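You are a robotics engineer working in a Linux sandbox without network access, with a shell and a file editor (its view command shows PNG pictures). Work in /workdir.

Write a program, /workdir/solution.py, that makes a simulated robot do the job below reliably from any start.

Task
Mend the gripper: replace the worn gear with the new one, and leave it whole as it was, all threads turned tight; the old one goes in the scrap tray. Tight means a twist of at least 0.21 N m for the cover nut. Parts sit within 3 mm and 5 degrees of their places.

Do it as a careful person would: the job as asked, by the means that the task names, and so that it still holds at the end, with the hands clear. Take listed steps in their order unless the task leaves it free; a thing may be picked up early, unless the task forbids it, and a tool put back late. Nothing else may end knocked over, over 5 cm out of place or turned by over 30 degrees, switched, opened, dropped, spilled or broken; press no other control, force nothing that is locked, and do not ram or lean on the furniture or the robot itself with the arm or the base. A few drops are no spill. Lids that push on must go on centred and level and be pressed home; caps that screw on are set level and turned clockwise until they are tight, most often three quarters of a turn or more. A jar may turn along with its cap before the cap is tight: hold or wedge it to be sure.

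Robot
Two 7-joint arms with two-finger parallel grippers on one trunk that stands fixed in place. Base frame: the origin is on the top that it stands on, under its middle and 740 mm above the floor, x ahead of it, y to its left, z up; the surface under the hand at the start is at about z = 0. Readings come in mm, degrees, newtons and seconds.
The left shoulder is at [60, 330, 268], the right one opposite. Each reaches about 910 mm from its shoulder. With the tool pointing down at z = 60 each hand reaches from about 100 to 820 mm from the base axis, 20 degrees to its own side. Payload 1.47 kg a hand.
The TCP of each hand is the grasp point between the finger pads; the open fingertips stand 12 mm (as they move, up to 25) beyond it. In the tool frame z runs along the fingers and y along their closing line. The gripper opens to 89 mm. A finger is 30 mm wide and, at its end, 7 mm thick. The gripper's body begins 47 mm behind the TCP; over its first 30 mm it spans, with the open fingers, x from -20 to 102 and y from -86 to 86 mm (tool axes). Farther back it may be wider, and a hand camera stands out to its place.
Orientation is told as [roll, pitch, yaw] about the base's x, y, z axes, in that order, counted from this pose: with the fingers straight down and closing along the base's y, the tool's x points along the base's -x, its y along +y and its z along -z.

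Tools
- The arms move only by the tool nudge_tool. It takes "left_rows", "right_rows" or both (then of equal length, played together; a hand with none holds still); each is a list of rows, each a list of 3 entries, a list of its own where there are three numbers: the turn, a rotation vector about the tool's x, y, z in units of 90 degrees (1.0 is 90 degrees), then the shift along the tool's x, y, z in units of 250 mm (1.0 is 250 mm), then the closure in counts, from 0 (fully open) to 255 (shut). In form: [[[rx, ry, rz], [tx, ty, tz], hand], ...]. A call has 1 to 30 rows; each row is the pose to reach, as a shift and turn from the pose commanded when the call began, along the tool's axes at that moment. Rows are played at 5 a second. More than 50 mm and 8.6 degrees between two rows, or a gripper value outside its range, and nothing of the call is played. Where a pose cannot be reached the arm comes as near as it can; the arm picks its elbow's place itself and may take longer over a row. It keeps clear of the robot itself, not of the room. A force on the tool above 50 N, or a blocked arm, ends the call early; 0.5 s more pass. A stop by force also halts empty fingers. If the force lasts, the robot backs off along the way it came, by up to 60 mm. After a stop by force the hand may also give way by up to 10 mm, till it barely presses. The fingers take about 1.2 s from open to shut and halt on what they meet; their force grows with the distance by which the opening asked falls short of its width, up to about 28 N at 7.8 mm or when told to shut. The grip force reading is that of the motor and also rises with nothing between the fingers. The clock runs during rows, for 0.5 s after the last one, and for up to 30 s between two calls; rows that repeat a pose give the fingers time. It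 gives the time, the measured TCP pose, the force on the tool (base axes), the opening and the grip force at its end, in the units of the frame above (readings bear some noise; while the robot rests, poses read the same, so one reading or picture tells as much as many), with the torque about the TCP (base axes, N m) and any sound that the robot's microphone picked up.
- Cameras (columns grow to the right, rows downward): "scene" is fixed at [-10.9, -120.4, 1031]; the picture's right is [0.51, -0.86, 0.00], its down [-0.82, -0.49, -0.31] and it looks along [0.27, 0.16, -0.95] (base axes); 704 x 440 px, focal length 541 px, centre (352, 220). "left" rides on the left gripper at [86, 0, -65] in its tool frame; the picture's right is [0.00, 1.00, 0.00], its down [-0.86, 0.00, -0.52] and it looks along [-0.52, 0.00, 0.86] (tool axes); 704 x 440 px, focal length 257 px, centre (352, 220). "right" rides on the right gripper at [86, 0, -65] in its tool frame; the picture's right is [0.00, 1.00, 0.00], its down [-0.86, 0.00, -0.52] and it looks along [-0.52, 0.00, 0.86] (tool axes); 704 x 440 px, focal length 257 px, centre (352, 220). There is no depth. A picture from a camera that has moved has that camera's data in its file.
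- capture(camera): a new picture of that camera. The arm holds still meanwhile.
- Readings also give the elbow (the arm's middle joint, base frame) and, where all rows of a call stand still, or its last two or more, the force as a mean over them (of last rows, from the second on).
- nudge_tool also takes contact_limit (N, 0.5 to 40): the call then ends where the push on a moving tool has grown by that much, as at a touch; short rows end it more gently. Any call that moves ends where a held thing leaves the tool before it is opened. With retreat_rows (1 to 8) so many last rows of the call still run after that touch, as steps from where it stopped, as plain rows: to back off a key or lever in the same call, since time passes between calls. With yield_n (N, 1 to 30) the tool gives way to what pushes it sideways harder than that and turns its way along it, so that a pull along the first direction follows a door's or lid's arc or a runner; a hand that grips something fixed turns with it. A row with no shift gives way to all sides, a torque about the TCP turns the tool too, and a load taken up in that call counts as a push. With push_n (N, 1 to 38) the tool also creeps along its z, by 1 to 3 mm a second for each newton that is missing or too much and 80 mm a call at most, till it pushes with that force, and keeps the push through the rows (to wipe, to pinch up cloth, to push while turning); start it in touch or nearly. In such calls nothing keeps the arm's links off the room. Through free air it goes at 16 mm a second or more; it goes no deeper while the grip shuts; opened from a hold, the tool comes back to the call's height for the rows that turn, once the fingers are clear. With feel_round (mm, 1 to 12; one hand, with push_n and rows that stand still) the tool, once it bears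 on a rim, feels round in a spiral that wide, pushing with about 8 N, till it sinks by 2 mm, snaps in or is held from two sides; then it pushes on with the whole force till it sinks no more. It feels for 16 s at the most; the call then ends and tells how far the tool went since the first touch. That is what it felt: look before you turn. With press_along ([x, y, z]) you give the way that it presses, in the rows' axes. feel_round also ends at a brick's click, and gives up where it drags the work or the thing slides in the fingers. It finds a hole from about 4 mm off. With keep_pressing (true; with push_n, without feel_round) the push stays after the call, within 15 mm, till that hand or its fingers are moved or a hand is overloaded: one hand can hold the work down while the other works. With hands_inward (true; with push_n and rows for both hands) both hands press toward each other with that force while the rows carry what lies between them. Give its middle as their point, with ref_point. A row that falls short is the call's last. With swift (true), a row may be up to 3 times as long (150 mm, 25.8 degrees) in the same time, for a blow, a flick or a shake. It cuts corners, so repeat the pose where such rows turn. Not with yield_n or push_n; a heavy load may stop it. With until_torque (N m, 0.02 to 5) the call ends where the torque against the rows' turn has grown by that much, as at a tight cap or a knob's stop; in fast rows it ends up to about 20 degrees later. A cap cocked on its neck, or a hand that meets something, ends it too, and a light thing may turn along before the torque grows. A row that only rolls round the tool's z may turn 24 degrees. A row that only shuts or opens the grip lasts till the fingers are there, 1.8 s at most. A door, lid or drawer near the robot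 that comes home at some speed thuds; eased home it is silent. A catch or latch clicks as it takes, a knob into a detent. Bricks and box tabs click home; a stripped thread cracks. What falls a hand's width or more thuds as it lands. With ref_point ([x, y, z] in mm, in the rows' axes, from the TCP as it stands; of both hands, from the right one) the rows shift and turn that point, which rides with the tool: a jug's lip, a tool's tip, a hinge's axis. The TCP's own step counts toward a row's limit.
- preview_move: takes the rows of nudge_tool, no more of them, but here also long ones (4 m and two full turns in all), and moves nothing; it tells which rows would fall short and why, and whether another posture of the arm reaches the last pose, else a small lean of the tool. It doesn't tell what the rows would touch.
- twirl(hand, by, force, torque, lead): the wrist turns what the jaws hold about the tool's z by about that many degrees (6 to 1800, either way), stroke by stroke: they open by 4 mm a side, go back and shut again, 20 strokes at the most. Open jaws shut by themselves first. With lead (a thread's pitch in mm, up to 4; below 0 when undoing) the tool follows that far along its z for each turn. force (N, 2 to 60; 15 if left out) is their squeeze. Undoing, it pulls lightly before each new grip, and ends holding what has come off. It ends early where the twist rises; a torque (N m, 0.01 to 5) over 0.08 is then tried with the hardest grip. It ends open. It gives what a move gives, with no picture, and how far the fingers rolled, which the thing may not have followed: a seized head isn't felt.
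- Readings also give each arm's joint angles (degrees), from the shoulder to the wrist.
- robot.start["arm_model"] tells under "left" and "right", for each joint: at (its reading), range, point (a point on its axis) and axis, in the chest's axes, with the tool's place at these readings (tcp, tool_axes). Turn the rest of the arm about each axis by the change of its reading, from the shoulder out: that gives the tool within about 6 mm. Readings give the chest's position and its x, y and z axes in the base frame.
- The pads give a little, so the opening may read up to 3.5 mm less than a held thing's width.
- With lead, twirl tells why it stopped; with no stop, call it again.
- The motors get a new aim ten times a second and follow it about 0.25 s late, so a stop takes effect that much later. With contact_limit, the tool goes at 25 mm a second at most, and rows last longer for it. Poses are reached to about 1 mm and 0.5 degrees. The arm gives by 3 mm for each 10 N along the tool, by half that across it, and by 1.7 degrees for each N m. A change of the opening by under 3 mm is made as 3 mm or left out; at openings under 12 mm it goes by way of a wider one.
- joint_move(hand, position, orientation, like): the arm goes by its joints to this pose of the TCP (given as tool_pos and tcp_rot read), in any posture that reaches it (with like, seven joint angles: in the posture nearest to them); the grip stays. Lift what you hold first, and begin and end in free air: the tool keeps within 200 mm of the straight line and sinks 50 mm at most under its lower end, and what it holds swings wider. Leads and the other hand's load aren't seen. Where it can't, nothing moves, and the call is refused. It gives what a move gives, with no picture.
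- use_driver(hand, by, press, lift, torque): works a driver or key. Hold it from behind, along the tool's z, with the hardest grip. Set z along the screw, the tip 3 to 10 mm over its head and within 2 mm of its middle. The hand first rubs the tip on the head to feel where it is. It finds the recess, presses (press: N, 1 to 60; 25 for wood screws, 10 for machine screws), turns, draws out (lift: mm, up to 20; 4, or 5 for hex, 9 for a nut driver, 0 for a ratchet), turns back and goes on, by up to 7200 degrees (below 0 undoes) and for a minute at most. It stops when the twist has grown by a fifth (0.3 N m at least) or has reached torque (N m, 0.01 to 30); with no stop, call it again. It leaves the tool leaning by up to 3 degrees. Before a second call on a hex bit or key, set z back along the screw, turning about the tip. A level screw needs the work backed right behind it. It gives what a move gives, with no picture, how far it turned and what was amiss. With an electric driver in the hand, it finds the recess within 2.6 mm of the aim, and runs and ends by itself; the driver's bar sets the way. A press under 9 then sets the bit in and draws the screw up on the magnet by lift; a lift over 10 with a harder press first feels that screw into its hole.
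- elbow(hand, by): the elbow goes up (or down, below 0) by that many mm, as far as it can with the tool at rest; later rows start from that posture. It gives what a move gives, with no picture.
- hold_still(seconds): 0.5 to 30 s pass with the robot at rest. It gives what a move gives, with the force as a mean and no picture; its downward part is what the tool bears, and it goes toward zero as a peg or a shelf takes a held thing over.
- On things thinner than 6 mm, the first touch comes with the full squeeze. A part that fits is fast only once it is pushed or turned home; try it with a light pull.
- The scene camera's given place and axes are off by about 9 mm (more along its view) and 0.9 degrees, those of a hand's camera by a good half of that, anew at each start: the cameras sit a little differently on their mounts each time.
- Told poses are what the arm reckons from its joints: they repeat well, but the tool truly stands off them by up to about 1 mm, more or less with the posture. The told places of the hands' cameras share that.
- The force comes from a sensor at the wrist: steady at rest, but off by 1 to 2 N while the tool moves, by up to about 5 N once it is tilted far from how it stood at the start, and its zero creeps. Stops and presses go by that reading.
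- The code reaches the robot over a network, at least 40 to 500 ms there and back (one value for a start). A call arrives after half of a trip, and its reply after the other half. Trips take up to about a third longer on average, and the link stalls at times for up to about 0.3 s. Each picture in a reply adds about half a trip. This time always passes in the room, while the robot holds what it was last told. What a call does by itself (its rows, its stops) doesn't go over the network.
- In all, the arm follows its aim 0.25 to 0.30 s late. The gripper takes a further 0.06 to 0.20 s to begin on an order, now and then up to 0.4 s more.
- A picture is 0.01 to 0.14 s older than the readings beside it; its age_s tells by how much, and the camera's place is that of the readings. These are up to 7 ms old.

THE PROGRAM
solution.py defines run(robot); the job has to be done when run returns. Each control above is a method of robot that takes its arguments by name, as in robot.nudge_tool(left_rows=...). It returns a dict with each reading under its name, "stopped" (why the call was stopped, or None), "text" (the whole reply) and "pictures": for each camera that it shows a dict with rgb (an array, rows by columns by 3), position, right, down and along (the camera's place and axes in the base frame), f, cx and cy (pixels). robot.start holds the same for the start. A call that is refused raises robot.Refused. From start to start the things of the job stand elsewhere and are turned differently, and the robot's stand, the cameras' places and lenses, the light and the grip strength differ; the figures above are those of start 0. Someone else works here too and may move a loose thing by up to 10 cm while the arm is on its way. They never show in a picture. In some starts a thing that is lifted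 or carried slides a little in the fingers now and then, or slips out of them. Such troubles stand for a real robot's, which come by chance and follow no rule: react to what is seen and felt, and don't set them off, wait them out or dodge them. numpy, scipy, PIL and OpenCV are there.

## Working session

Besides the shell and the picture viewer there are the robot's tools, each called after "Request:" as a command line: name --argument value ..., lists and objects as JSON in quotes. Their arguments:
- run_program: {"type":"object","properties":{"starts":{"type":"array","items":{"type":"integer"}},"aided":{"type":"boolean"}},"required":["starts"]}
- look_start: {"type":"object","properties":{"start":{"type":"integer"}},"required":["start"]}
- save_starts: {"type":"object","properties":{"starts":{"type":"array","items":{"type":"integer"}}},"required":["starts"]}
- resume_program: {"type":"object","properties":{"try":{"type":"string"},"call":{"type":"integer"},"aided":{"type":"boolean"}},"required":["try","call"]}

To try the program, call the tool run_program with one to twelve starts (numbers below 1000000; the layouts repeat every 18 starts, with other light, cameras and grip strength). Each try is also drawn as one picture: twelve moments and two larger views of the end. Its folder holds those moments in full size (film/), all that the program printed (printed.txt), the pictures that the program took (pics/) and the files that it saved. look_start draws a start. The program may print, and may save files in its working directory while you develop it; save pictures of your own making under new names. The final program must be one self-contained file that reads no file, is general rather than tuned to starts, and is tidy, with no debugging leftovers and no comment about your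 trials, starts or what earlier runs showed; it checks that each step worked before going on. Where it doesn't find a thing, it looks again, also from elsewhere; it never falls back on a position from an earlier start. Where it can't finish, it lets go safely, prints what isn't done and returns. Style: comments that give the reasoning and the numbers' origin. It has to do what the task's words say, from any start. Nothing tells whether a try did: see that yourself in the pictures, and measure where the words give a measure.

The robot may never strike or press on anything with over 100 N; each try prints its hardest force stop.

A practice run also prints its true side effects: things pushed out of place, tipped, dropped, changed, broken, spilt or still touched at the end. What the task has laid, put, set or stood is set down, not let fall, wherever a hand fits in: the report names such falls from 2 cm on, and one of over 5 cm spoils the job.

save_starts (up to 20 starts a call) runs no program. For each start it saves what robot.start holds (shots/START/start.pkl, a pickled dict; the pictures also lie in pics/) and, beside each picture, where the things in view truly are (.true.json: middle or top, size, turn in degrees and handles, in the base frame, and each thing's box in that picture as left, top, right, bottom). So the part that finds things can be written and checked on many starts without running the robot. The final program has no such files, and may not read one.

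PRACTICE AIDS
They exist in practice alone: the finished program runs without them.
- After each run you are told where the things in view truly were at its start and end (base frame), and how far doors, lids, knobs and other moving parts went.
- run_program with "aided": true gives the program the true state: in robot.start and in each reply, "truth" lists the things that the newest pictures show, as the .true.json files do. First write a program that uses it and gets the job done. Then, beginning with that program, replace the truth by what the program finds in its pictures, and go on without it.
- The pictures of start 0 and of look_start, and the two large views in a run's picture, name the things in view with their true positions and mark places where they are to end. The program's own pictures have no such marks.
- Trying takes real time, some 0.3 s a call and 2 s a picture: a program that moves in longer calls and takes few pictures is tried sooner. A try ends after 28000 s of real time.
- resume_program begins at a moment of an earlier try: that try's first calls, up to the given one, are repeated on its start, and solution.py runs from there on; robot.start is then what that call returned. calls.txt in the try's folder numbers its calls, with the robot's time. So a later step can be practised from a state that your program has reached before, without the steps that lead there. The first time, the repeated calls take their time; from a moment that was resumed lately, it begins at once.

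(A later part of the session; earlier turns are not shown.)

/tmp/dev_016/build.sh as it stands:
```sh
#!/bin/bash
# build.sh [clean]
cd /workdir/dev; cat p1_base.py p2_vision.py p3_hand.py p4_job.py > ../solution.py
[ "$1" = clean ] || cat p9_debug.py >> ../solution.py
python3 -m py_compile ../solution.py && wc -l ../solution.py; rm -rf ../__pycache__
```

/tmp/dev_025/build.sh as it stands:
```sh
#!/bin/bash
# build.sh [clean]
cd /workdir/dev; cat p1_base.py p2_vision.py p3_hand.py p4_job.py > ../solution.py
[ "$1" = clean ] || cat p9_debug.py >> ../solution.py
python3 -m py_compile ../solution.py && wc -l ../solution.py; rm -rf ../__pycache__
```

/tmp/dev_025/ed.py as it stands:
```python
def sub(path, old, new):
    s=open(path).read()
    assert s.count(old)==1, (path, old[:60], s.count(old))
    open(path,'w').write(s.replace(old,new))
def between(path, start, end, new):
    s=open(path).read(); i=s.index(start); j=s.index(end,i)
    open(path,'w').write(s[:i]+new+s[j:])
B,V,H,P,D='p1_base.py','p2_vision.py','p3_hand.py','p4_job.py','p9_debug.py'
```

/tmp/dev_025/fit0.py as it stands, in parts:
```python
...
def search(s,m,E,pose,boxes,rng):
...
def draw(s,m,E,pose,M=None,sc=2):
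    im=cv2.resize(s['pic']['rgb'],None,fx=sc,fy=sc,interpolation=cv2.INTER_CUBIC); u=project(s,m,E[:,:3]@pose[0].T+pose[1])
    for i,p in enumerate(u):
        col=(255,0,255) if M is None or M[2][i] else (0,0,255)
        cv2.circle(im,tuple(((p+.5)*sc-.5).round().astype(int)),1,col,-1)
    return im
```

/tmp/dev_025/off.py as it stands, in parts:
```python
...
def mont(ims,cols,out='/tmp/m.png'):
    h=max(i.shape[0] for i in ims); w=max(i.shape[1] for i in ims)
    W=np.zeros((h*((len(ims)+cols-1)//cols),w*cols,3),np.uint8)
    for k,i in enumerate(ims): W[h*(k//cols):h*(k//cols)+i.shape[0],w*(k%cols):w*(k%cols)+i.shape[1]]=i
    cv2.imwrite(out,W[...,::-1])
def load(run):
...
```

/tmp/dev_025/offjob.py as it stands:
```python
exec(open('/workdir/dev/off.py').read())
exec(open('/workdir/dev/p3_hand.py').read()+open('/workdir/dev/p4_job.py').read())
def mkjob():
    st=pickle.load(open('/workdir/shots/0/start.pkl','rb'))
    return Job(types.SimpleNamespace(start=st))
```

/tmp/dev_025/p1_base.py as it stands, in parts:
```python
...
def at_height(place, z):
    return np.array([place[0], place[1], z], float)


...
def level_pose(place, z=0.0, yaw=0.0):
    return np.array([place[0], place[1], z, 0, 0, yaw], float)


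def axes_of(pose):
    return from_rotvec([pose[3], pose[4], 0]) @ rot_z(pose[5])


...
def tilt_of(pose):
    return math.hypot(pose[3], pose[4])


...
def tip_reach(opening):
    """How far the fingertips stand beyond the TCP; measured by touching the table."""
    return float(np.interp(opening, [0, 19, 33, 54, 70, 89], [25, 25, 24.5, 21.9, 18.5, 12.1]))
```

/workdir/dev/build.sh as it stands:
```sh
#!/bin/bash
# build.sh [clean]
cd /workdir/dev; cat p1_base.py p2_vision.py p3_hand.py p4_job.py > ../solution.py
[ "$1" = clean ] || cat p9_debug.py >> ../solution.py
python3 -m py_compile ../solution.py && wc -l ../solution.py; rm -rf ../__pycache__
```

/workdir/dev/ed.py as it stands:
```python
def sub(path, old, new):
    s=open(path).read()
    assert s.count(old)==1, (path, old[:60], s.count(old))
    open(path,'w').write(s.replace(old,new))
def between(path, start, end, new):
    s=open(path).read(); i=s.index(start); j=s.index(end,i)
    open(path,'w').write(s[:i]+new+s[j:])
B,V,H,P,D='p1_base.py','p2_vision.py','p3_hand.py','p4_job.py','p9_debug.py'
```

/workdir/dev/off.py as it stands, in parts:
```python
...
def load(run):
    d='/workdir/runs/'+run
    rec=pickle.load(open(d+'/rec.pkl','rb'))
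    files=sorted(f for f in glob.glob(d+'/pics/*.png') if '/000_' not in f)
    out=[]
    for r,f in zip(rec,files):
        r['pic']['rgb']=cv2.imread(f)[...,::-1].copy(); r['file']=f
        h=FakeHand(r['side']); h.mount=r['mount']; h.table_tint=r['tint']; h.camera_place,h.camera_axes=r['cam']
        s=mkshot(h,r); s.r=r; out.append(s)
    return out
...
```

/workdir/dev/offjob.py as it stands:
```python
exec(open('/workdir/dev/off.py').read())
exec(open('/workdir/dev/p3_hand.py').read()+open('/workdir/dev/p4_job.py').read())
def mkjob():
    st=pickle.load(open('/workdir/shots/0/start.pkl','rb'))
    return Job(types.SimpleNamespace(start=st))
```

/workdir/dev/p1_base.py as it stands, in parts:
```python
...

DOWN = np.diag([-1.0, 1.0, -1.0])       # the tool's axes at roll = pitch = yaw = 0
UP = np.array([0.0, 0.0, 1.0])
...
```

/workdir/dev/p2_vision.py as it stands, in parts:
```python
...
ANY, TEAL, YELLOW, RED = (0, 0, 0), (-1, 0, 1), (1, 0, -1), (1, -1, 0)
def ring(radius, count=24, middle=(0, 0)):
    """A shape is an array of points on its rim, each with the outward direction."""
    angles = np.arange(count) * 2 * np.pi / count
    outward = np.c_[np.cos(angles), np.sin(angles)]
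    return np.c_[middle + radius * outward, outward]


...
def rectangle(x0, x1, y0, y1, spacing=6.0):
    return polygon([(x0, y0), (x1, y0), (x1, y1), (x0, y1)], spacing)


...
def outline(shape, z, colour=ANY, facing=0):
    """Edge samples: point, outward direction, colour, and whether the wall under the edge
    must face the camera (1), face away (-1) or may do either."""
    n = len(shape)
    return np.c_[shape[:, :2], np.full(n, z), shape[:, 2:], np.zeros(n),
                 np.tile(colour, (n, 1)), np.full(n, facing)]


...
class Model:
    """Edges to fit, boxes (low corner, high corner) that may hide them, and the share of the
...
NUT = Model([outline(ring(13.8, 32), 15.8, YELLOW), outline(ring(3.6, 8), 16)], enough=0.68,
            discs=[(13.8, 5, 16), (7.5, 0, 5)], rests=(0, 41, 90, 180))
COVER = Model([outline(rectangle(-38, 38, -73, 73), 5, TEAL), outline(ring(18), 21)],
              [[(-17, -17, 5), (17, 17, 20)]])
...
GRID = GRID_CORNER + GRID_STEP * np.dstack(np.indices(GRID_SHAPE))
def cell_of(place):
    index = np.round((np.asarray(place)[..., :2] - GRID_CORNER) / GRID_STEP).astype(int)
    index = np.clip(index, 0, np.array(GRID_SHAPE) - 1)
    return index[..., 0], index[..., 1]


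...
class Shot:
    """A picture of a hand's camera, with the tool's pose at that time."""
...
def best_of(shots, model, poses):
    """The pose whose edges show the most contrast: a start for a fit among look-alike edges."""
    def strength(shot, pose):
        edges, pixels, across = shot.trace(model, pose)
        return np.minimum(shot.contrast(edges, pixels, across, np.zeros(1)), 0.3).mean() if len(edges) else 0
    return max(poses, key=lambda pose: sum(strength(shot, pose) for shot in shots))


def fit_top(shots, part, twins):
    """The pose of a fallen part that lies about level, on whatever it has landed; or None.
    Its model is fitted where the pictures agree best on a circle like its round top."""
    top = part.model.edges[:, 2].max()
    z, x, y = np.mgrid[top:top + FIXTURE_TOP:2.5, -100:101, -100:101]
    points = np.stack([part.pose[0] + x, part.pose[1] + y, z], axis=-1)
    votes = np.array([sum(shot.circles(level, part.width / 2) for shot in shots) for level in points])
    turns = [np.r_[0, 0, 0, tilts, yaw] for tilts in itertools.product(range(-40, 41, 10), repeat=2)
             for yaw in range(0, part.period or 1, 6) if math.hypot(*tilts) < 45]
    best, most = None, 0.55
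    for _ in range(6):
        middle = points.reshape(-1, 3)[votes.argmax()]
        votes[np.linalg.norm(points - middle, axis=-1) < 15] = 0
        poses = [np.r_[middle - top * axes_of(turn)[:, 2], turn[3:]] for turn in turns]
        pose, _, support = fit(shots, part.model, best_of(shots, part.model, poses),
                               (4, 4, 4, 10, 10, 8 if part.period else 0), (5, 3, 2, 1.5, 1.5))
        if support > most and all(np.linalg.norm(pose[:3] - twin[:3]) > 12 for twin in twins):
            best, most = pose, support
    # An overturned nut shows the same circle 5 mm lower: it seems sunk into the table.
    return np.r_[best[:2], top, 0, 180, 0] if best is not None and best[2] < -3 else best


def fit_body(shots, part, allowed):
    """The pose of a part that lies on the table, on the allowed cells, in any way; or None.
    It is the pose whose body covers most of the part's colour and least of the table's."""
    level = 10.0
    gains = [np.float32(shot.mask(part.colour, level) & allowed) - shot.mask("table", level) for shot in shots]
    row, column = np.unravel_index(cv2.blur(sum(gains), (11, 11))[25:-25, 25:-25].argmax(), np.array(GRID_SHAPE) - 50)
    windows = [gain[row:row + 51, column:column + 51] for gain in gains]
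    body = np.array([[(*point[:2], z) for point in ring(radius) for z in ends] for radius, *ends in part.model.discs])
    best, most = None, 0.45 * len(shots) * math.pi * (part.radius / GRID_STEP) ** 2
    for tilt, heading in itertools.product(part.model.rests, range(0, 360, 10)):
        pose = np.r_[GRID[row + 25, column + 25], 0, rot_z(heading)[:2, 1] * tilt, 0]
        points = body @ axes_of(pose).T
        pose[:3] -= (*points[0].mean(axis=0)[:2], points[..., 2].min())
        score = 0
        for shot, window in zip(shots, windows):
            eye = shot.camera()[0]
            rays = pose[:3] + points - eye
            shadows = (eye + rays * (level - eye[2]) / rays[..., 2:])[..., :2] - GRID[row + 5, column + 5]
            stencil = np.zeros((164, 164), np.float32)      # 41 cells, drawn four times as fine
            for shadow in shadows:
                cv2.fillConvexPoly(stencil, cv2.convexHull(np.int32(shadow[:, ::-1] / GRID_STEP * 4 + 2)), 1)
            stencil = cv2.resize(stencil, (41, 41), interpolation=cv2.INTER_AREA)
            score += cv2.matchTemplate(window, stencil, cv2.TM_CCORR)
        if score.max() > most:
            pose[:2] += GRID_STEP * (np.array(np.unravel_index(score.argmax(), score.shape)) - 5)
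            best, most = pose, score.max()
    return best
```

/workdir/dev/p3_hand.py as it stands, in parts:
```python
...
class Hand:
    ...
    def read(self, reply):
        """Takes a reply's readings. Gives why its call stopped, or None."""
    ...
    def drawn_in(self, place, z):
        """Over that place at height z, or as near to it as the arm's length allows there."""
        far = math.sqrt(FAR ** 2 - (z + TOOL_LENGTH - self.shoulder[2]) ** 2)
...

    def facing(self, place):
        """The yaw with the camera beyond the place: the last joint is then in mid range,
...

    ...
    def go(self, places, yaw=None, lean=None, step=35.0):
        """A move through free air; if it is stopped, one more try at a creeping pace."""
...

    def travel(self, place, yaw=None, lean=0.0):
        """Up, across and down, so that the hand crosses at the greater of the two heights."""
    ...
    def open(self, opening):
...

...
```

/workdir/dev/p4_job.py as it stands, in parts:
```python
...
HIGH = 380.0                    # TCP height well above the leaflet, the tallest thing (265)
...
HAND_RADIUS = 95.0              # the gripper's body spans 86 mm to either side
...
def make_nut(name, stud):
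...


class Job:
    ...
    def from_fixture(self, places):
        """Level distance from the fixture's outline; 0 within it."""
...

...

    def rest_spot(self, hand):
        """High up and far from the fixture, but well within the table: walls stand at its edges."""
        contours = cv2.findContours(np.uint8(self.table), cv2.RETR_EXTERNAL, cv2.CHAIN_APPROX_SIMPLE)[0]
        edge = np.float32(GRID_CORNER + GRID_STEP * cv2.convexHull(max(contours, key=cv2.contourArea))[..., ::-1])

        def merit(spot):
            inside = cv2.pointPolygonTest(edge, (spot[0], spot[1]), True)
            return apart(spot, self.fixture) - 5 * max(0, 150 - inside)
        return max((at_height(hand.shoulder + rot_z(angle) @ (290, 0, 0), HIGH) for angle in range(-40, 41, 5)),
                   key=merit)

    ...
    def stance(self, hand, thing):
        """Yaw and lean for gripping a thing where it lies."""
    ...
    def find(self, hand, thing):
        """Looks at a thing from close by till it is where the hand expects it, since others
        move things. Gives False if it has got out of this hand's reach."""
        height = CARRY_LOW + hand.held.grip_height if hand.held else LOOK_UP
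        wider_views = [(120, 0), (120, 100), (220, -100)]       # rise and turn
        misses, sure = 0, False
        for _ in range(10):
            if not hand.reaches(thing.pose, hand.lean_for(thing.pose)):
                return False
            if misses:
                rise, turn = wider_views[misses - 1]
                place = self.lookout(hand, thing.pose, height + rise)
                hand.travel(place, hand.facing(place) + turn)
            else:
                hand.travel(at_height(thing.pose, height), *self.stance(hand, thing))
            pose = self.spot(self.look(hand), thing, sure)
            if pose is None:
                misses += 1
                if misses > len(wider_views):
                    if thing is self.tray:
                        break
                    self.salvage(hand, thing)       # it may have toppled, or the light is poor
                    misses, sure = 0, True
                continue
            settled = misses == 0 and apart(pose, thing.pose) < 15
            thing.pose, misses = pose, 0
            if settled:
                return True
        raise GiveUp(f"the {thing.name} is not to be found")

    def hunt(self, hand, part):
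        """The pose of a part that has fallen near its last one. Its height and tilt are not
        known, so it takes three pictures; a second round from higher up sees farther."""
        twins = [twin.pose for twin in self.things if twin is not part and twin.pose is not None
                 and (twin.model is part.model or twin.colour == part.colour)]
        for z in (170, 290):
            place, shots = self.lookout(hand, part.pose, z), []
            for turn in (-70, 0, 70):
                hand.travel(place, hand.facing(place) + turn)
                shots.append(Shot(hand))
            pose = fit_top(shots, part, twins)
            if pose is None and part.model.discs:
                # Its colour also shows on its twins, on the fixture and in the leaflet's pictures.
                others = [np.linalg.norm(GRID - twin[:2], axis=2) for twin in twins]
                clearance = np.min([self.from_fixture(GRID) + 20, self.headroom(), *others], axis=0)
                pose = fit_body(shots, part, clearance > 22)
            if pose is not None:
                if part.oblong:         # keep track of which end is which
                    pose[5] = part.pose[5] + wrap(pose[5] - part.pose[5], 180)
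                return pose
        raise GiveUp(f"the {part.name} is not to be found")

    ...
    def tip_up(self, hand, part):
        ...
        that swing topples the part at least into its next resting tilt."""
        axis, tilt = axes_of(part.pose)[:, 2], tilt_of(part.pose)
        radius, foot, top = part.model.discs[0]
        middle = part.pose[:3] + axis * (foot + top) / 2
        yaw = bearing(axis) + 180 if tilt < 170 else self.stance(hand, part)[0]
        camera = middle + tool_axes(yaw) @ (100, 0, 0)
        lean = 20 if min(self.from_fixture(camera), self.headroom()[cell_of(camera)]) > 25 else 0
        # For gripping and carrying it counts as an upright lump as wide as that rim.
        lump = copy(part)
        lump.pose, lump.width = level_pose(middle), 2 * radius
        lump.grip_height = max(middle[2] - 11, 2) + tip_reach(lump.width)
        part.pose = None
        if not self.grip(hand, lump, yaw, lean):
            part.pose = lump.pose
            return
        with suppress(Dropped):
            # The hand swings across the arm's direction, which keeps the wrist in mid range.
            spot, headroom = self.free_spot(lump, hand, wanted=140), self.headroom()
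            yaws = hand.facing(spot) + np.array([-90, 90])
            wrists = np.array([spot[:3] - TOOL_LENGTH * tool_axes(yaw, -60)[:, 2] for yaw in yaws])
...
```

```bash
cd /workdir/dev && cp p2_vision.py /tmp/p2_old.py && python3 - <<'E'
exec(open('ed.py').read())
sub(V,'''COVER = Model([outline(rectangle(-38''','''# Overturned it shows the same rim, here at the same height, with its boss above that.
NUT_UNDERSIDE = Model([outline(ring(13.8, 32), 16), outline(ring(7.5, 16), 21), outline(ring(3.6, 8), 21)])
COVER = Model([outline(rectangle(-38''')
sub(V,'''        pose, _, support = fit(shots, part.model, best_of(shots, part.model, poses),
                               (4, 4, 4, 10, 10, 8 if part.period else 0), (5, 3, 2, 1.5, 1.5))
        if support > most and all(np.linalg.norm(pose[:3] - twin[:3]) > 12 for twin in twins):
            best, most = pose, support
    # An overturned nut shows the same circle 5 mm lower: it seems sunk into the table.
    return np.r_[best[:2], top, 0, 180, 0] if best is not None and best[2] < -3 else best
''','''        for model in (NUT, NUT_UNDERSIDE) if part.model is NUT else (part.model,):
            pose, _, support = fit(shots, model, best_of(shots, model, poses),
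                                   (4, 4, 4, 10, 10, 8 if part.period else 0), (5, 3, 2, 1.5, 1.5))
            if support > most and all(np.linalg.norm(pose[:3] - twin[:3]) > 12 for twin in twins):
                best, most = pose if model is part.model else overturned(pose, 21), support
    return best
''')
sub(B,'''DOWN = np.diag''','''def overturned(pose, height):
    """The pose of a thing that stands on its head, with its foot that high on this pose's axis."""
    return np.r_[pose[:3] + height * axes_of(pose)[:, 2], pose[3:5] * (1 - 180 / tilt_of(pose)), 0]


DOWN = np.diag''')
sub(P,'''    def rest_spot(self, hand):''','''    def approach(self, hand, place, yaw, lean=0.0):
        """Travels there; over the top, if the straight way leads past something tall."""
        way = self.headroom()[cell_of(np.linspace(hand.p, place, 40))]
        if way.min() < min(way[0], way[-1], HAND_RADIUS) - 15:
            hand.go([hand.drawn_in(hand.p, HIGH)])
        hand.travel(place, yaw, lean)

    def rest_spot(self, hand):''')
sub(P,'''                hand.travel(place, hand.facing(place) + turn)
            else:
                hand.travel(at_height(thing.pose, height), *self.stance(hand, thing))''','''                self.approach(hand, place, hand.facing(place) + turn)
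            else:
                self.approach(hand, at_height(thing.pose, height), *self.stance(hand, thing))''')
sub(P,'''                hand.travel(place, hand.facing(place) + turn)
                shots.append(Shot(hand))''','''                self.approach(hand, place, hand.facing(place) + turn)
                shots.append(Shot(hand))''')
sub(P,'''                # Its colour also shows on its twins, on the fixture and in the leaflet's pictures.
                others = [np.linalg.norm(GRID - twin[:2], axis=2) for twin in twins]
                clearance = np.min([self.from_fixture(GRID) + 20, self.headroom(), *others], axis=0)
''','''                # Its colour also shows on its twins, on the fixture and in the leaflet's pictures,
                # which seem to lie on the table behind it.
                others, headroom = [np.linalg.norm(GRID - twin[:2], axis=2) for twin in twins], self.headroom()
                sights = [headroom[cell_of(GRID + share * (place[:2] - GRID))] for share in np.arange(0, 1, 0.05)]
                clearance = np.min([self.from_fixture(GRID) + 20, *sights, *others], axis=0)
''')
sub(P,'''        lump = copy(part)
        lump.pose, lump.width = level_pose(middle), 2 * radius
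        lump.grip_height = max(middle[2] - 11, 2) + tip_reach(lump.width)
''','''        lowest = min(z * axis[2] - r * math.hypot(*axis[:2]) for r, *ends in part.model.discs for z in ends)
        lump = copy(part)
        lump.pose, lump.width = level_pose(middle, max(part.pose[2] + lowest, 0)), 2 * radius
        lump.grip_height = max(middle[2] - lump.pose[2] - 11, 2) + tip_reach(lump.width)
''')
E
cd /workdir && dev/build.sh && cat > /tmp/t_top.py <<'E'
exec(open('/workdir/dev/offjob.py').read())
import re,os
from multiprocessing import Pool
def one(run):
    out=[]
    try: S=load(run)
    except Exception as e: return [f"{run} ERR {e}"]
    H=[s for s in S if s.r['ctx'] and s.r['ctx'][-1]=='hunt']
    log=open(f'/workdir/runs/{run}/log.txt').read().split('\n')
    for k in range(0,len(H)-2,3):
        sh=H[k:k+3]; n=sh[-1].r['n']
        name=[re.search(r'hunt \(\w+,([^)]*)\)',l).group(1) for l in log if '> hunt' in l and int(l.split()[0])<n][-1]
        if 'nut' not in name: continue
        part=make_nut(name,0); part.pose=sh[0].r['poses'][name]
        tw=[p for m,p in sh[0].r['poses'].items() if m!=name and p is not None and ('nut' in m or 'worn' in m)]
        old=[' '.join(l.split()[2:]) for l in log if ('fit_top' in l or 'fit_body' in l) and int(l.split()[0])==n]
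        sups=[]
        global fit
        f0=FIT
        def fit(shots,model,*a,**k):
            r=f0(shots,model,*a,**k); sups.append((model is NUT,r[2])); return r
        r=fit_top(sh,part,tw)
        up=[round(s,2) for u,s in sups if u]; un=[round(s,2) for u,s in sups if not u]
        out.append(f"{run} {n} new {r if r is None else np.round(r,1)} up {up[:3]} un {un[:3]} mx {max(up[1:])},{max(un[1:])} | {old}")
    return out
FIT=fit
runs=[os.path.basename(os.path.dirname(f)) for f in sorted(glob.glob('/workdir/runs/0[23]*/log.txt')) if '> hunt' in open(f).read() and os.path.exists(os.path.dirname(f)+'/rec.pkl')]
with Pool(4) as p:
    for o in p.imap(one,runs):
        for l in o: print(l.replace('np.float64','')[:260],flush=True)
E
nproc; timeout 550 python3 /tmp/t_top.py 2>&1 | sed 's/  */ /g' | tail -70
```

```text
1475 ../solution.py
2
027_start15 203 new None up [(0.51), (0.23), (0.02)] un [(0.44), (0.22), (0.12)] mx 0.31,0.33 | ['fit_top None', 'fit_body [257.09 67.25 13.8 45. -77.94 0. ]']
027_start15 217 new None up [(0.49), (0.28), (0.02)] un [(0.45), (0.2), (0.12)] mx 0.36,0.32 | ['fit_top None', 'fit_body [257.09 67.25 13.8 45. -77.94 0. ]']
027_start15 236 new [422.2 -89.7 1.1 2.1 1.4 0. ] up [(0.73), (0.67), (0.15)] un [(0.47), (0.21), (0.14)] mx 0.67,0.23 | ['fit_top [422.16 -89.7 1.08 2.09 1.44 0. ]']
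027_start15 255 new None up [(0.48), (0.15), (0.38)] un [(0.42), (0.26), (0.39)] mx 0.38,0.39 | ['fit_top None', 'fit_body [302.18 62.34 13.75 88.63 15.63 0. ]']
027_start15 272 new [344.6 6.3 -4.9 -4.9 -1.5 0. ] up [(0.83), (0.26), (0.0)] un [(0.76), (0.36), (0.11)] mx 0.26,0.36 | ['fit_top [344.56 6.32 16. 0. 180. 0. ]']
027_start15 291 new [ 354.5 -177.8 60.7 -0.8 -47.4 0. ] up [(0.45), (0.29), (0.21)] un [(0.42), (0.26), (0.25)] mx 0.62,0.3 | ['fit_top [ 354.48 -177.77 60.73 -0.76 -47.36 0. ]']
027_start15 298 new None up [(0.53), (0.24), (0.16)] un [(0.37), (0.22), (0.2)] mx 0.32,0.29 | ['fit_top None', 'fit_body [431.25 -89.09 13.8 -77.94 -45. 0. ]']
027_start15 305 new None up [(0.46), (0.33), (0.11)] un [(0.39), (0.24), (0.16)] mx 0.33,0.27 | ['fit_top None', 'fit_body [431.25 -89.09 13.8 -77.94 -45. 0. ]']
027_start15 324 new [425.5 -89.5 0.9 3. -1.4 0. ] up [(0.74), (0.37), (0.13)] un [(0.48), (0.2), (0.12)] mx 0.37,0.27 | ['fit_top [425.54 -89.5 0.93 3.04 -1.42 0. ]']
027_start15 343 new [335.9 13.4 -4.9 0.7 -0.1 0. ] up [(0.82), (0.32), (0.14)] un [(0.79), (0.39), (0.32)] mx 0.32,0.39 | ['fit_top [335.93 13.39 16. 0. 180. 0. ]']
027_start15 350 new [ 335.6 13.3 17.3 -163.7 60.4 0. ] up [(0.75), (0.25), (0.01)] un [(0.77), (0.26), (0.11)] mx 0.29,0.26 | ['fit_top [335.27 14.3 16. 0. 180. 0. ]']
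027_start15 370 new None up [(0.37), (0.28), (0.09)] un [(0.41), (0.28), (0.17)] mx 0.52,0.28 | ['fit_top None', 'fit_body [425.25 -91.09 13.8 -77.94 -45. 0. ]']
027_start15 389 new [425. -89.1 0.9 3.1 -0.7 0. ] up [(0.75), (0.68), (0.12)] un [(0.48), (0.22), (0.14)] mx 0.68,0.23 | ['fit_top [425.01 -89.13 0.86 3.1 -0.73 0. ]']
027_start2 57 new None up [(0.16), (0.15), (0.15)] un [(0.29), (0.28), (0.15)] mx 0.22,0.28 | ['fit_top None', 'fit_body [ 359.57 -104.72 5.25 31.41 26.35 0. ]']
027_start2 64 new [ 365.7 -113.8 -4.9 -0.7 -0.9 0. ] up [(0.83), (0.31), (0.21)] un [(0.69), (0.3), (0.26)] mx 0.31,0.3 | ['fit_top [ 365.65 -113.84 16. 0. 180. 0. ]']
027_start2 83 new None up [(0.39), (0.25), (0.25)] un [(0.43), (0.29), (0.23)] mx 0.25,0.29 | ['fit_top None', 'fit_body [ 421.82 -276.34 13.75 -88.63 -15.63 0. ]']
027_start2 102 new [ 426. -271.5 1. 2.4 -3.2 0. ] up [(1.0), (0.99), (0.12)] un [(0.47), (0.21), (0.11)] mx 0.99,0.21 | ['fit_top [ 425.98 -271.46 0.98 2.42 -3.15 0. ]']
027_start2 120 new None up [(0.1), (0.29), (0.2)] un [(0.27), (0.25), (0.27)] mx 0.29,0.27 | ['fit_top None', 'fit_body None']
027_start2 127 new None up [(0.12), (0.3), (0.15)] un [(0.32), (0.3), (0.15)] mx 0.3,0.3 | ['fit_top None', 'fit_body [ 288.43 -201.28 5.25 -31.41 -26.35 0. ]']
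027_start2 135 new [ 285.6 -192.9 0.5 2. -1.1 0. ] up [(0.99), (0.38), (0.28)] un [(0.48), (0.24), (0.35)] mx 0.38,0.35 | ['fit_top [ 285.6 -192.9 0.54 2.05 -1.08 0. ]']
027_start2 165 new None up [(0.27), (0.15), (0.22)] un [(0.31), (0.31), (0.2)] mx 0.22,0.33 | ['fit_top None', 'fit_body [ 290. -112. 16. 0. 180. 0.]']
027_start2 172 new [ 290.3 -109.3 -4.5 1.2 -2. 0. ] up [(0.84), (0.28), (0.25)] un [(0.71), (0.32), (0.3)] mx 0.28,0.32 | ['fit_top [ 290.28 -109.32 16. 0. 180. 0. ]']
027_start2 191 new None up [(0.46), (0.32), (0.09)] un [(0.36), (0.31), (0.21)] mx 0.32,0.31 | ['fit_top None', 'fit_body [ 425.82 -272.34 13.75 -88.63 -15.63 0. ]']
027_start2 210 new [ 422.7 -270.3 1.2 2.1 -3. 0. ] up [(1.0), (1.0), (0.12)] un [(0.48), (0.21), (0.11)] mx 1.0,0.21 | ['fit_top [ 422.65 -270.25 1.17 2.13 -2.96 0. ]']
027_start2 228 new [277.2 0.6 -4.5 1.9 -1.8 0. ] up [(0.82), (0.12), (0.27)] un [(0.79), (0.35), (0.36)] mx 0.27,0.36 | ['fit_top [277.16 0.64 16. 0. 180. 0. ]']
027_start2 247 new [ 420.4 -255. -4.4 3.9 -1.7 0. ] up [(0.85), (0.28), (0.14)] un [(0.75), (0.3), (0.17)] mx 0.28,0.3 | ['fit_top [ 420.42 -254.95 16. 0. 180. 0. ]']
027_start2 266 new None up [(0.39), (0.32), (0.12)] un [(0.37), (0.3), (0.18)] mx 0.32,0.3 | ['fit_top None', 'fit_body [ 419.82 -272.34 13.75 -88.63 -15.63 0. ]']
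027_start2 285 new [ 421.8 -267.9 1.1 3. -1.3 0. ] up [(1.0), (0.4), (0.12)] un [(0.5), (0.25), (0.12)] mx 0.4,0.25 | ['fit_top [ 421.82 -267.94 1.15 2.99 -1.29 0. ]']
027_start2 304 new None up [(0.3), (0.13), (0.21)] un [(0.32), (0.36), (0.16)] mx 0.21,0.36 | ['fit_top None', 'fit_body [270.34 -85.82 13.75 -15.63 -88.63 0. ]']
027_start2 311 new None up [(0.49), (0.31), (0.14)] un [(0.43), (0.34), (0.23)] mx 0.31,0.34 | ['fit_top None', 'fit_body [272.34 -83.82 13.75 -15.63 -88.63 0. ]']
027_start2 330 new [ 422.2 -268.5 1. 2.8 -2.6 0. ] up [(0.99), (0.99), (0.12)] un [(0.52), (0.21), (0.11)] mx 0.99,0.21 | ['fit_top [ 422.23 -268.52 0.97 2.78 -2.58 0. ]']
027_start2 349 new None up [(0.48), (0.22), (0.04)] un [(0.35), (0.26), (0.14)] mx 0.25,0.29 | ['fit_top None', 'fit_body [268.18 10.34 13.75 88.63 15.63 0. ]']
027_start2 370 new [ 422. -268. 0.5 2.6 -2.7 0. ] up [(1.0), (1.0), (0.11)] un [(0.5), (0.25), (0.12)] mx 1.0,0.25 | ['fit_top [ 421.98 -268. 0.55 2.56 -2.65 0. ]']
027_start6 57 new None up [(0.28), (0.12), (0.06)] un [(0.34), (0.14), (0.15)] mx 0.31,0.48 | ['fit_top None', 'fit_body [282.34 -74.18 13.75 15.63 -88.63 0. ]']
027_start6 64 new None up [(0.45), (0.26), (0.18)] un [(0.41), (0.36), (0.12)] mx 0.26,0.36 | ['fit_top None', 'fit_body [282.34 -74.18 13.75 15.63 -88.63 0. ]']
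027_start6 83 new [ 422.9 -275.8 0.9 2.9 0.8 0. ] up [(1.0), (1.0), (0.12)] un [(0.52), (0.21), (0.17)] mx 1.0,0.21 | ['fit_top [ 422.86 -275.76 0.89 2.88 0.78 0. ]']
027_start6 102 new [264.9 19.7 -0.2 -1.4 4. 0. ] up [(0.64), (0.25), (0.06)] un [(0.42), (0.3), (0.2)] mx 0.26,0.32 | ['fit_top [264.9 19.65 -0.19 -1.4 3.97 0. ]']
027_start6 120 new [265.7 22.3 1.3 11.4 0.7 0. ] up [(0.78), (0.24), (0.2)] un [(0.52), (0.32), (0.33)] mx 0.24,0.33 | ['fit_top [265.71 22.32 1.29 11.38 0.74 0. ]']
027_start6 149 new None up [(0.14), (0.07), (0.22)] un [(0.32), (0.2), (0.3)] mx 0.22,0.3 | ['fit_top None', 'fit_body [134. -18. 0. 0. 0. 0.]']
027_start6 156 new [134.3 -17.3 0.3 0.2 -0.8 0. ] up [(0.98), (0.28), (0.12)] un [(0.46), (0.27), (0.27)] mx 0.28,0.3 | ['fit_top [134.35 -17.35 0.26 0.17 -0.76 0. ]']
027_start6 174 new [268.4 -72.1 0.2 -0.3 -0.6 0. ] up [(0.91), (0.9), (0.24)] un [(0.57), (0.32), (0.2)] mx 0.9,0.32 | ['fit_top [268.43 -72.15 0.19 -0.31 -0.58 0. ]']
027_start6 181 new [268.6 -71. 1.3 3.8 -2. 0. ] up [(0.92), (0.94), (0.21)] un [(0.48), (0.27), (0.2)] mx 0.94,0.27 | ['fit_top [268.59 -71.04 1.32 3.77 -2.01 0. ]']
027_start6 199 new [269.5 -18.5 1.2 0.6 0.9 0. ] up [(0.89), (0.93), (0.14)] un [(0.55), (0.35), (0.4)] mx 0.93,0.4 | ['fit_top [269.54 -18.49 1.22 0.6 0.89 0. ]']
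027_start6 217 new [296.8 -64.1 -0.1 -0.5 -0.8 0. ] up [(0.94), (0.18), (0.33)] un [(0.59), (0.32), (0.27)] mx 0.33,0.32 | ['fit_top [296.77 -64.15 -0.1 -0.49 -0.76 0. ]']
027_start6 224 new [296.2 -63.6 -0.2 1. -0.7 0. ] up [(1.0), (0.3), (0.11)] un [(0.55), (0.21), (0.19)] mx 0.3,0.29 | ['fit_top [296.17 -63.64 -0.22 0.97 -0.68 0. ]']
028_start0 54 new [401.8 51.3 55.6 0.7 -2.1 0. ] up [(0.86), (0.19), (0.36)] un [(0.4), (0.29), (0.23)] mx 0.36,0.29 | ['fit_top [401.79 51.25 55.61 0.66 -2.13 0. ]']
028_start0 67 new [401.7 51.4 55.1 0.5 -2.5 0. ] up [(0.8), (0.15), (0.39)] un [(0.46), (0.29), (0.23)] mx 0.39,0.29 | ['fit_top [401.66 51.38 55.13 0.52 -2.47 0. ]']
028_start0 96 new [359.3 -4.2 1. 1.2 -1.9 0. ] up [(0.98), (0.97), (0.15)] un [(0.54), (0.22), (0.3)] mx 0.97,0.3 | ['fit_top [359.34 -4.15 1. 1.15 -1.88 0. ]']
028_start0 114 new None up [(0.15), (0.24), (0.03)] un [(0.26), (0.16), (0.14)] mx 0.24,0.27 | ['fit_top None', 'fit_body [337.87 -77.59 13.75 -30.78 -84.57 0. ]']
028_start0 121 new None up [(0.52), (0.32), (0.13)] un [(0.43), (0.32), (0.23)] mx 0.32,0.32 | ['fit_top None', 'fit_body [339.87 -77.59 13.75 -30.78 -84.57 0. ]']
028_start0 140 new [194. -83.7 0.3 2.1 -1.6 0. ] up [(1.0), (0.38), (0.14)] un [(0.48), (0.28), (0.15)] mx 0.38,0.28 | ['fit_top [193.96 -83.66 0.3 2.07 -1.6 0. ]']
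028_start0 158 new [415.8 0.3 -4.6 0.1 -0.5 0. ] up [(0.83), (0.1), (0.26)] un [(0.83), (0.29), (0.33)] mx 0.26,0.33 | ['fit_top [415.8 0.28 16. 0. 180. 0. ]']
028_start0 177 new [ 511.3 -136.9 -4.1 1.8 -1.8 0. ] up [(0.83), (0.23), (0.14)] un [(0.77), (0.3), (0.15)] mx 0.23,0.3 | ['fit_top [ 511.34 -136.89 16. 0. 180. 0. ]']
028_start0 196 new None up [(0.42), (0.26), (0.09)] un [(0.34), (0.29), (0.15)] mx 0.26,0.29 | ['fit_top None', 'fit_body [ 523.59 -155.87 13.75 -84.57 -30.78 0. ]']
028_start0 215 new [ 519.1 -154.2 2.3 2.5 -2. 0. ] up [(1.0), (1.0), (0.12)] un [(0.49), (0.23), (0.17)] mx 1.0,0.23 | ['fit_top [ 519.07 -154.2 2.29 2.47 -1.99 0. ]']
028_start0 243 new None up [(0.16), (0.23), (0.05)] un [(0.28), (0.24), (0.14)] mx 0.29,0.27 | ['fit_top None', 'fit_body None']
028_start0 250 new None up [(0.32), (0.32), (0.03)] un [(0.3), (0.32), (0.14)] mx 0.32,0.32 | ['fit_top None', 'fit_body None']
028_start1 40 new [ 412.9 -165.2 -0.2 1.1 5.4 0. ] up [(0.95), (0.93), (0.0)] un [(0.61), (0.31), (0.11)] mx 0.93,0.31 | ['fit_top [ 412.85 -165.2 -0.16 1.13 5.42 0. ]']
028_start1 58 new [ 392.1 -151.1 0.9 1. 6.2 0. ] up [(0.8), (0.01), (0.04)] un [(0.57), (0.18), (0.18)] mx 0.4,0.4 | ['fit_top [ 392.07 -151.14 0.92 1. 6.17 0. ]']
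028_start1 76 new [ 391.8 -151.6 0.3 0.4 7.1 0. ] up [(0.81), (0.01), (0.79)] un [(0.58), (0.17), (0.33)] mx 0.79,0.35 | ['fit_top [ 391.75 -151.58 0.3 0.36 7.05 0. ]']
028_start1 104 new None up [(0.15), (0.19), (0.18)] un [(0.3), (0.35), (0.27)] mx 0.41,0.35 | ['fit_top None', 'fit_body None']
028_start1 111 new None up [(0.17), (0.12), (0.13)] un [(0.33), (0.27), (0.39)] mx 0.37,0.39 | ['fit_top None', 'fit_body None']
029_start52 81 new [274.6 259.1 -0.1 0.4 -2.4 0. ] up [(0.92), (0.88), (0.18)] un [(0.43), (0.3), (0.2)] mx 0.88,0.3 | ['fit_top [274.61 259.12 -0.05 0.37 -2.42 0. ]']
029_start52 167 new [431.5 -60.6 0.3 1.6 -0.3 0. ] up [(0.97), (0.88), (0.28)] un [(0.47), (0.29), (0.25)] mx 0.88,0.29 | ['fit_top [431.53 -60.62 0.25 1.63 -0.32 0. ]']
029_start52 174 new [431.8 -60.8 -0.3 0.4 -1.4 0. ] up [(0.96), (0.38), (0.18)] un [(0.51), (0.29), (0.29)] mx 0.38,0.29 | ['fit_top [431.76 -60.75 -0.33 0.41 -1.35 0. ]']
033_start66 215 new [375.4 58. 60.1 -0.2 -0.4 0. ] up [(0.86), (0.08), (0.29)] un [(0.48), (0.34), (0.32)] mx 0.29,0.34 | ['fit_top [375.37 57.99 60.08 -0.23 -0.43 0. ]']
033_start66 229 new [375.2 57.7 59.6 -0.5 0. 0. ] up [(0.82), (0.27), (0.08)] un [(0.52), (0.26), (0.34)] mx 0.27,0.34 | ['fit_top [375.19 57.68 59.64 -0.45 0.03 0. ]']
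033_start69 183 new [196.1 38.7 0.9 2.7 -0.6 0. ] up [(0.98), (0.37), (0.03)] un [(0.5), (0.22), (0.1)] mx 0.37,0.22 | ['fit_top [196.09 38.72 0.87 2.67 -0.6 0. ]']
036_start77 68 new [274.2 -10.3 0.8 1.7 2.5 0. ] up [(0.99), (0.32), (0.02)] un [(0.49), (0.35), (0.14)] mx 0.32,0.35 | ['fit_top [274.2 -10.34 0.8 1.74 2.53 0. ]']
036_start85 85 new [257.9 214. 71.4 92.9 151.8 0. ] up [(0.52), (0.22), (0.25)] un [(0.56), (0.23), (0.35)] mx 0.25,0.35 | ['fit_top None', 'fit_body [586.34 40.18 13.75 -15.63 -88.63 0. ]']
```

```bash
cd /workdir && cat > /tmp/t_un.py <<'E'
exec(open('/workdir/dev/offjob.py').read())
cases=[('027_start15',272,[344.6,6.3,-4.9]),('027_start2',64,[365.7,-113.8,-4.9]),('028_start0',158,[415.8,0.3,-4.6]),('036_start85',85,[257.8,214,49.8]),('029_start52',81,[274.6,259.1,0]),('028_start0',54,[401.8,51.3,55.6])]
ims=[]
for run,n,p in cases:
    S=load(run); sh=[s for s in S if s.r['n']<=n][-3:]
    pose=np.r_[p,0,0,0]
    res=[]
    for r,z in [(13.8,16),(3.6,16),(3.6,21),(3.2,21),(4,21),(6.5,21),(7,21),(7.5,21),(8,21),(8.5,21),(7.5,16),(8,16)]:
        m=Model([outline(ring(r,24),z)])
        res.append(f"{r}@{z}:{fit(sh,m,pose,(.5,.5,.5,0,0,0),(2,1.5))[2]:.2f}")
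    print(run,n,' '.join(res))
    for s in sh: ims.append(draw(s,[(NUT_UNDERSIDE,pose)],sc=5,crop=(np.array(p)+(0,0,14),160)))
mont(ims,6)
E
python3 /tmp/t_un.py
```

```text
027_start15 272 13.8@16:0.78 3.6@16:0.29 3.6@21:0.76 3.2@21:0.88 4@21:0.49 6.5@21:0.22 7@21:0.25 7.5@21:0.49 8@21:0.46 8.5@21:0.44 7.5@16:0.31 8@16:0.24
027_start2 64 13.8@16:0.68 3.6@16:0.33 3.6@21:1.00 3.2@21:0.92 4@21:0.69 6.5@21:0.19 7@21:0.44 7.5@21:0.62 8@21:0.67 8.5@21:0.61 7.5@16:0.32 8@16:0.46
028_start0 158 13.8@16:0.88 3.6@16:0.35 3.6@21:0.89 3.2@21:1.00 4@21:0.43 6.5@21:0.49 7@21:0.56 7.5@21:0.67 8@21:0.51 8.5@21:0.38 7.5@16:0.46 8@16:0.31
036_start85 85 13.8@16:0.60 3.6@16:0.43 3.6@21:0.81 3.2@21:0.78 4@21:0.40 6.5@21:0.18 7@21:0.56 7.5@21:0.56 8@21:0.46 8.5@21:0.38 7.5@16:0.43 8@16:0.33
029_start52 81 13.8@16:0.65 3.6@16:0.83 3.6@21:0.47 3.2@21:0.47 4@21:0.43 6.5@21:0.07 7@21:0.08 7.5@21:0.11 8@21:0.10 8.5@21:0.04 7.5@16:0.11 8@16:0.08
028_start0 54 13.8@16:0.65 3.6@16:0.86 3.6@21:0.14 3.2@21:0.24 4@21:0.12 6.5@21:0.03 7@21:0.03 7.5@21:0.04 8@21:0.03 8.5@21:0.06 7.5@16:0.07 8@16:0.06
```

View /tmp/m.png

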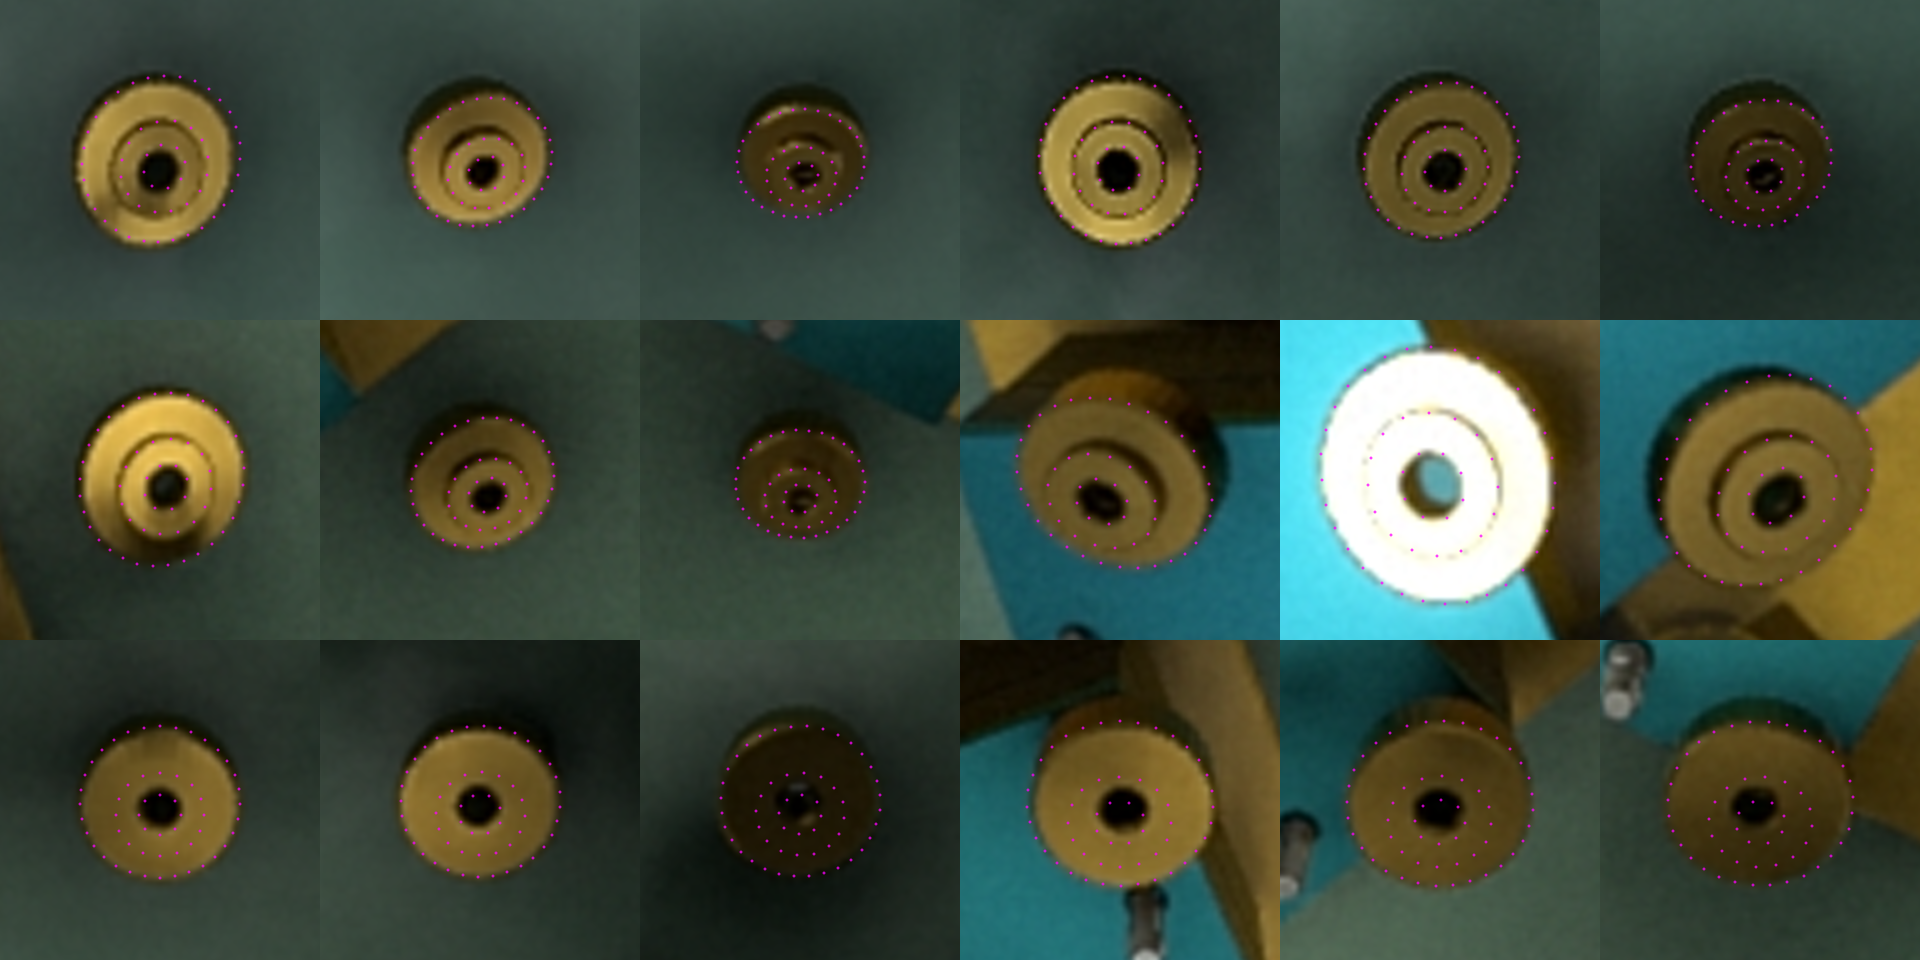

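```bash
cd /workdir/dev && python3 - <<'E'
exec(open('ed.py').read())
sub(V,'''# Overturned it shows the same rim, here at the same height, with its boss above that.
NUT_UNDERSIDE = Model([outline(ring(13.8, 32), 16), outline(ring(7.5, 16), 21), outline(ring(3.6, 8), 21)])
''','''# Overturned it shows the same rim, here kept at the same height, with the boss above that.
# Half of the boss's edge or more is found then; on an upright nut, a tenth at the most.
BOSS_TOP = 21.0
NUT_UNDERSIDE = Model([outline(ring(13.8, 32), 15.8, YELLOW), outline(ring(3.4, 16), BOSS_TOP)])
NUT_BOSS = Model([outline(ring(7.7, 24), BOSS_TOP)], enough=0.3)
''')
sub(V,'''                best, most = pose if model is part.model else overturned(pose, 21), support
    return best
''','''                best, most = pose, support
    if best is not None and part.model is NUT:
        if fit(shots, NUT_BOSS, best, (0.5, 0.5, 0.5, 0, 0, 0), (2, 1.5))[2] > NUT_BOSS.enough:
            return overturned(best, BOSS_TOP)
    return best
''')
E
cd /workdir && dev/build.sh && python3 - <<'E'
s=open('/tmp/t_top.py').read()
s=s.replace("sups.append((model is NUT,r[2]))","sups.append((1 if model is NUT else 2 if model is NUT_BOSS else 0,float(r[2])))")
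s=s.replace("up=[round(s,2) for u,s in sups if u]; un=[round(s,2) for u,s in sups if not u]","up=[round(s,2) for u,s in sups if u==1]; un=[round(s,2) for u,s in sups if u==0]; bo=[round(s,2) for u,s in sups if u==2]")
s=s.replace("up {up[:3]} un {un[:3]} mx {max(up[1:])},{max(un[1:])} | {old}","up {max(up)} un {max(un)} boss {bo} | {old[-1]}")
s=s.replace("Pool(4)","Pool(2)")
open('/tmp/t_top.py','w').write(s)
E
timeout 570 python3 /tmp/t_top.py 2>&1 | sed 's/  */ /g' > /tmp/top.txt; grep -v "new None" /tmp/top.txt | awk '{$1=substr($1,1,3) substr($1,10)}1' | cut -c1-130; echo; grep "new None" /tmp/top.txt | awk '{printf "%s/%s ",$6,$8}'
```

```text
1481 ../solution.py
mulessing.pool.RemoteTraceback:
"""
Tra (most recent call last):
res = (True, func(*args, **kwds))
~~~^^^^^^^^^^
Fil "/tmp/t_top.py", line 24, in one
outd(f"{run} {n} new {r if r is None else np.round(r,1)} up {max(up)} un {max(un)} boss {bo} | {old[-1]}")
~~~
Indr: list index out of range
"""

The above exception was the direct cause of the following exception:

Tra (most recent call last):
Fil "/tmp/t_top.py", line 29, in <module>
for o in p.imap(one,runs):
~~~^^^^^^^
rai value
Indr: list index out of range
```

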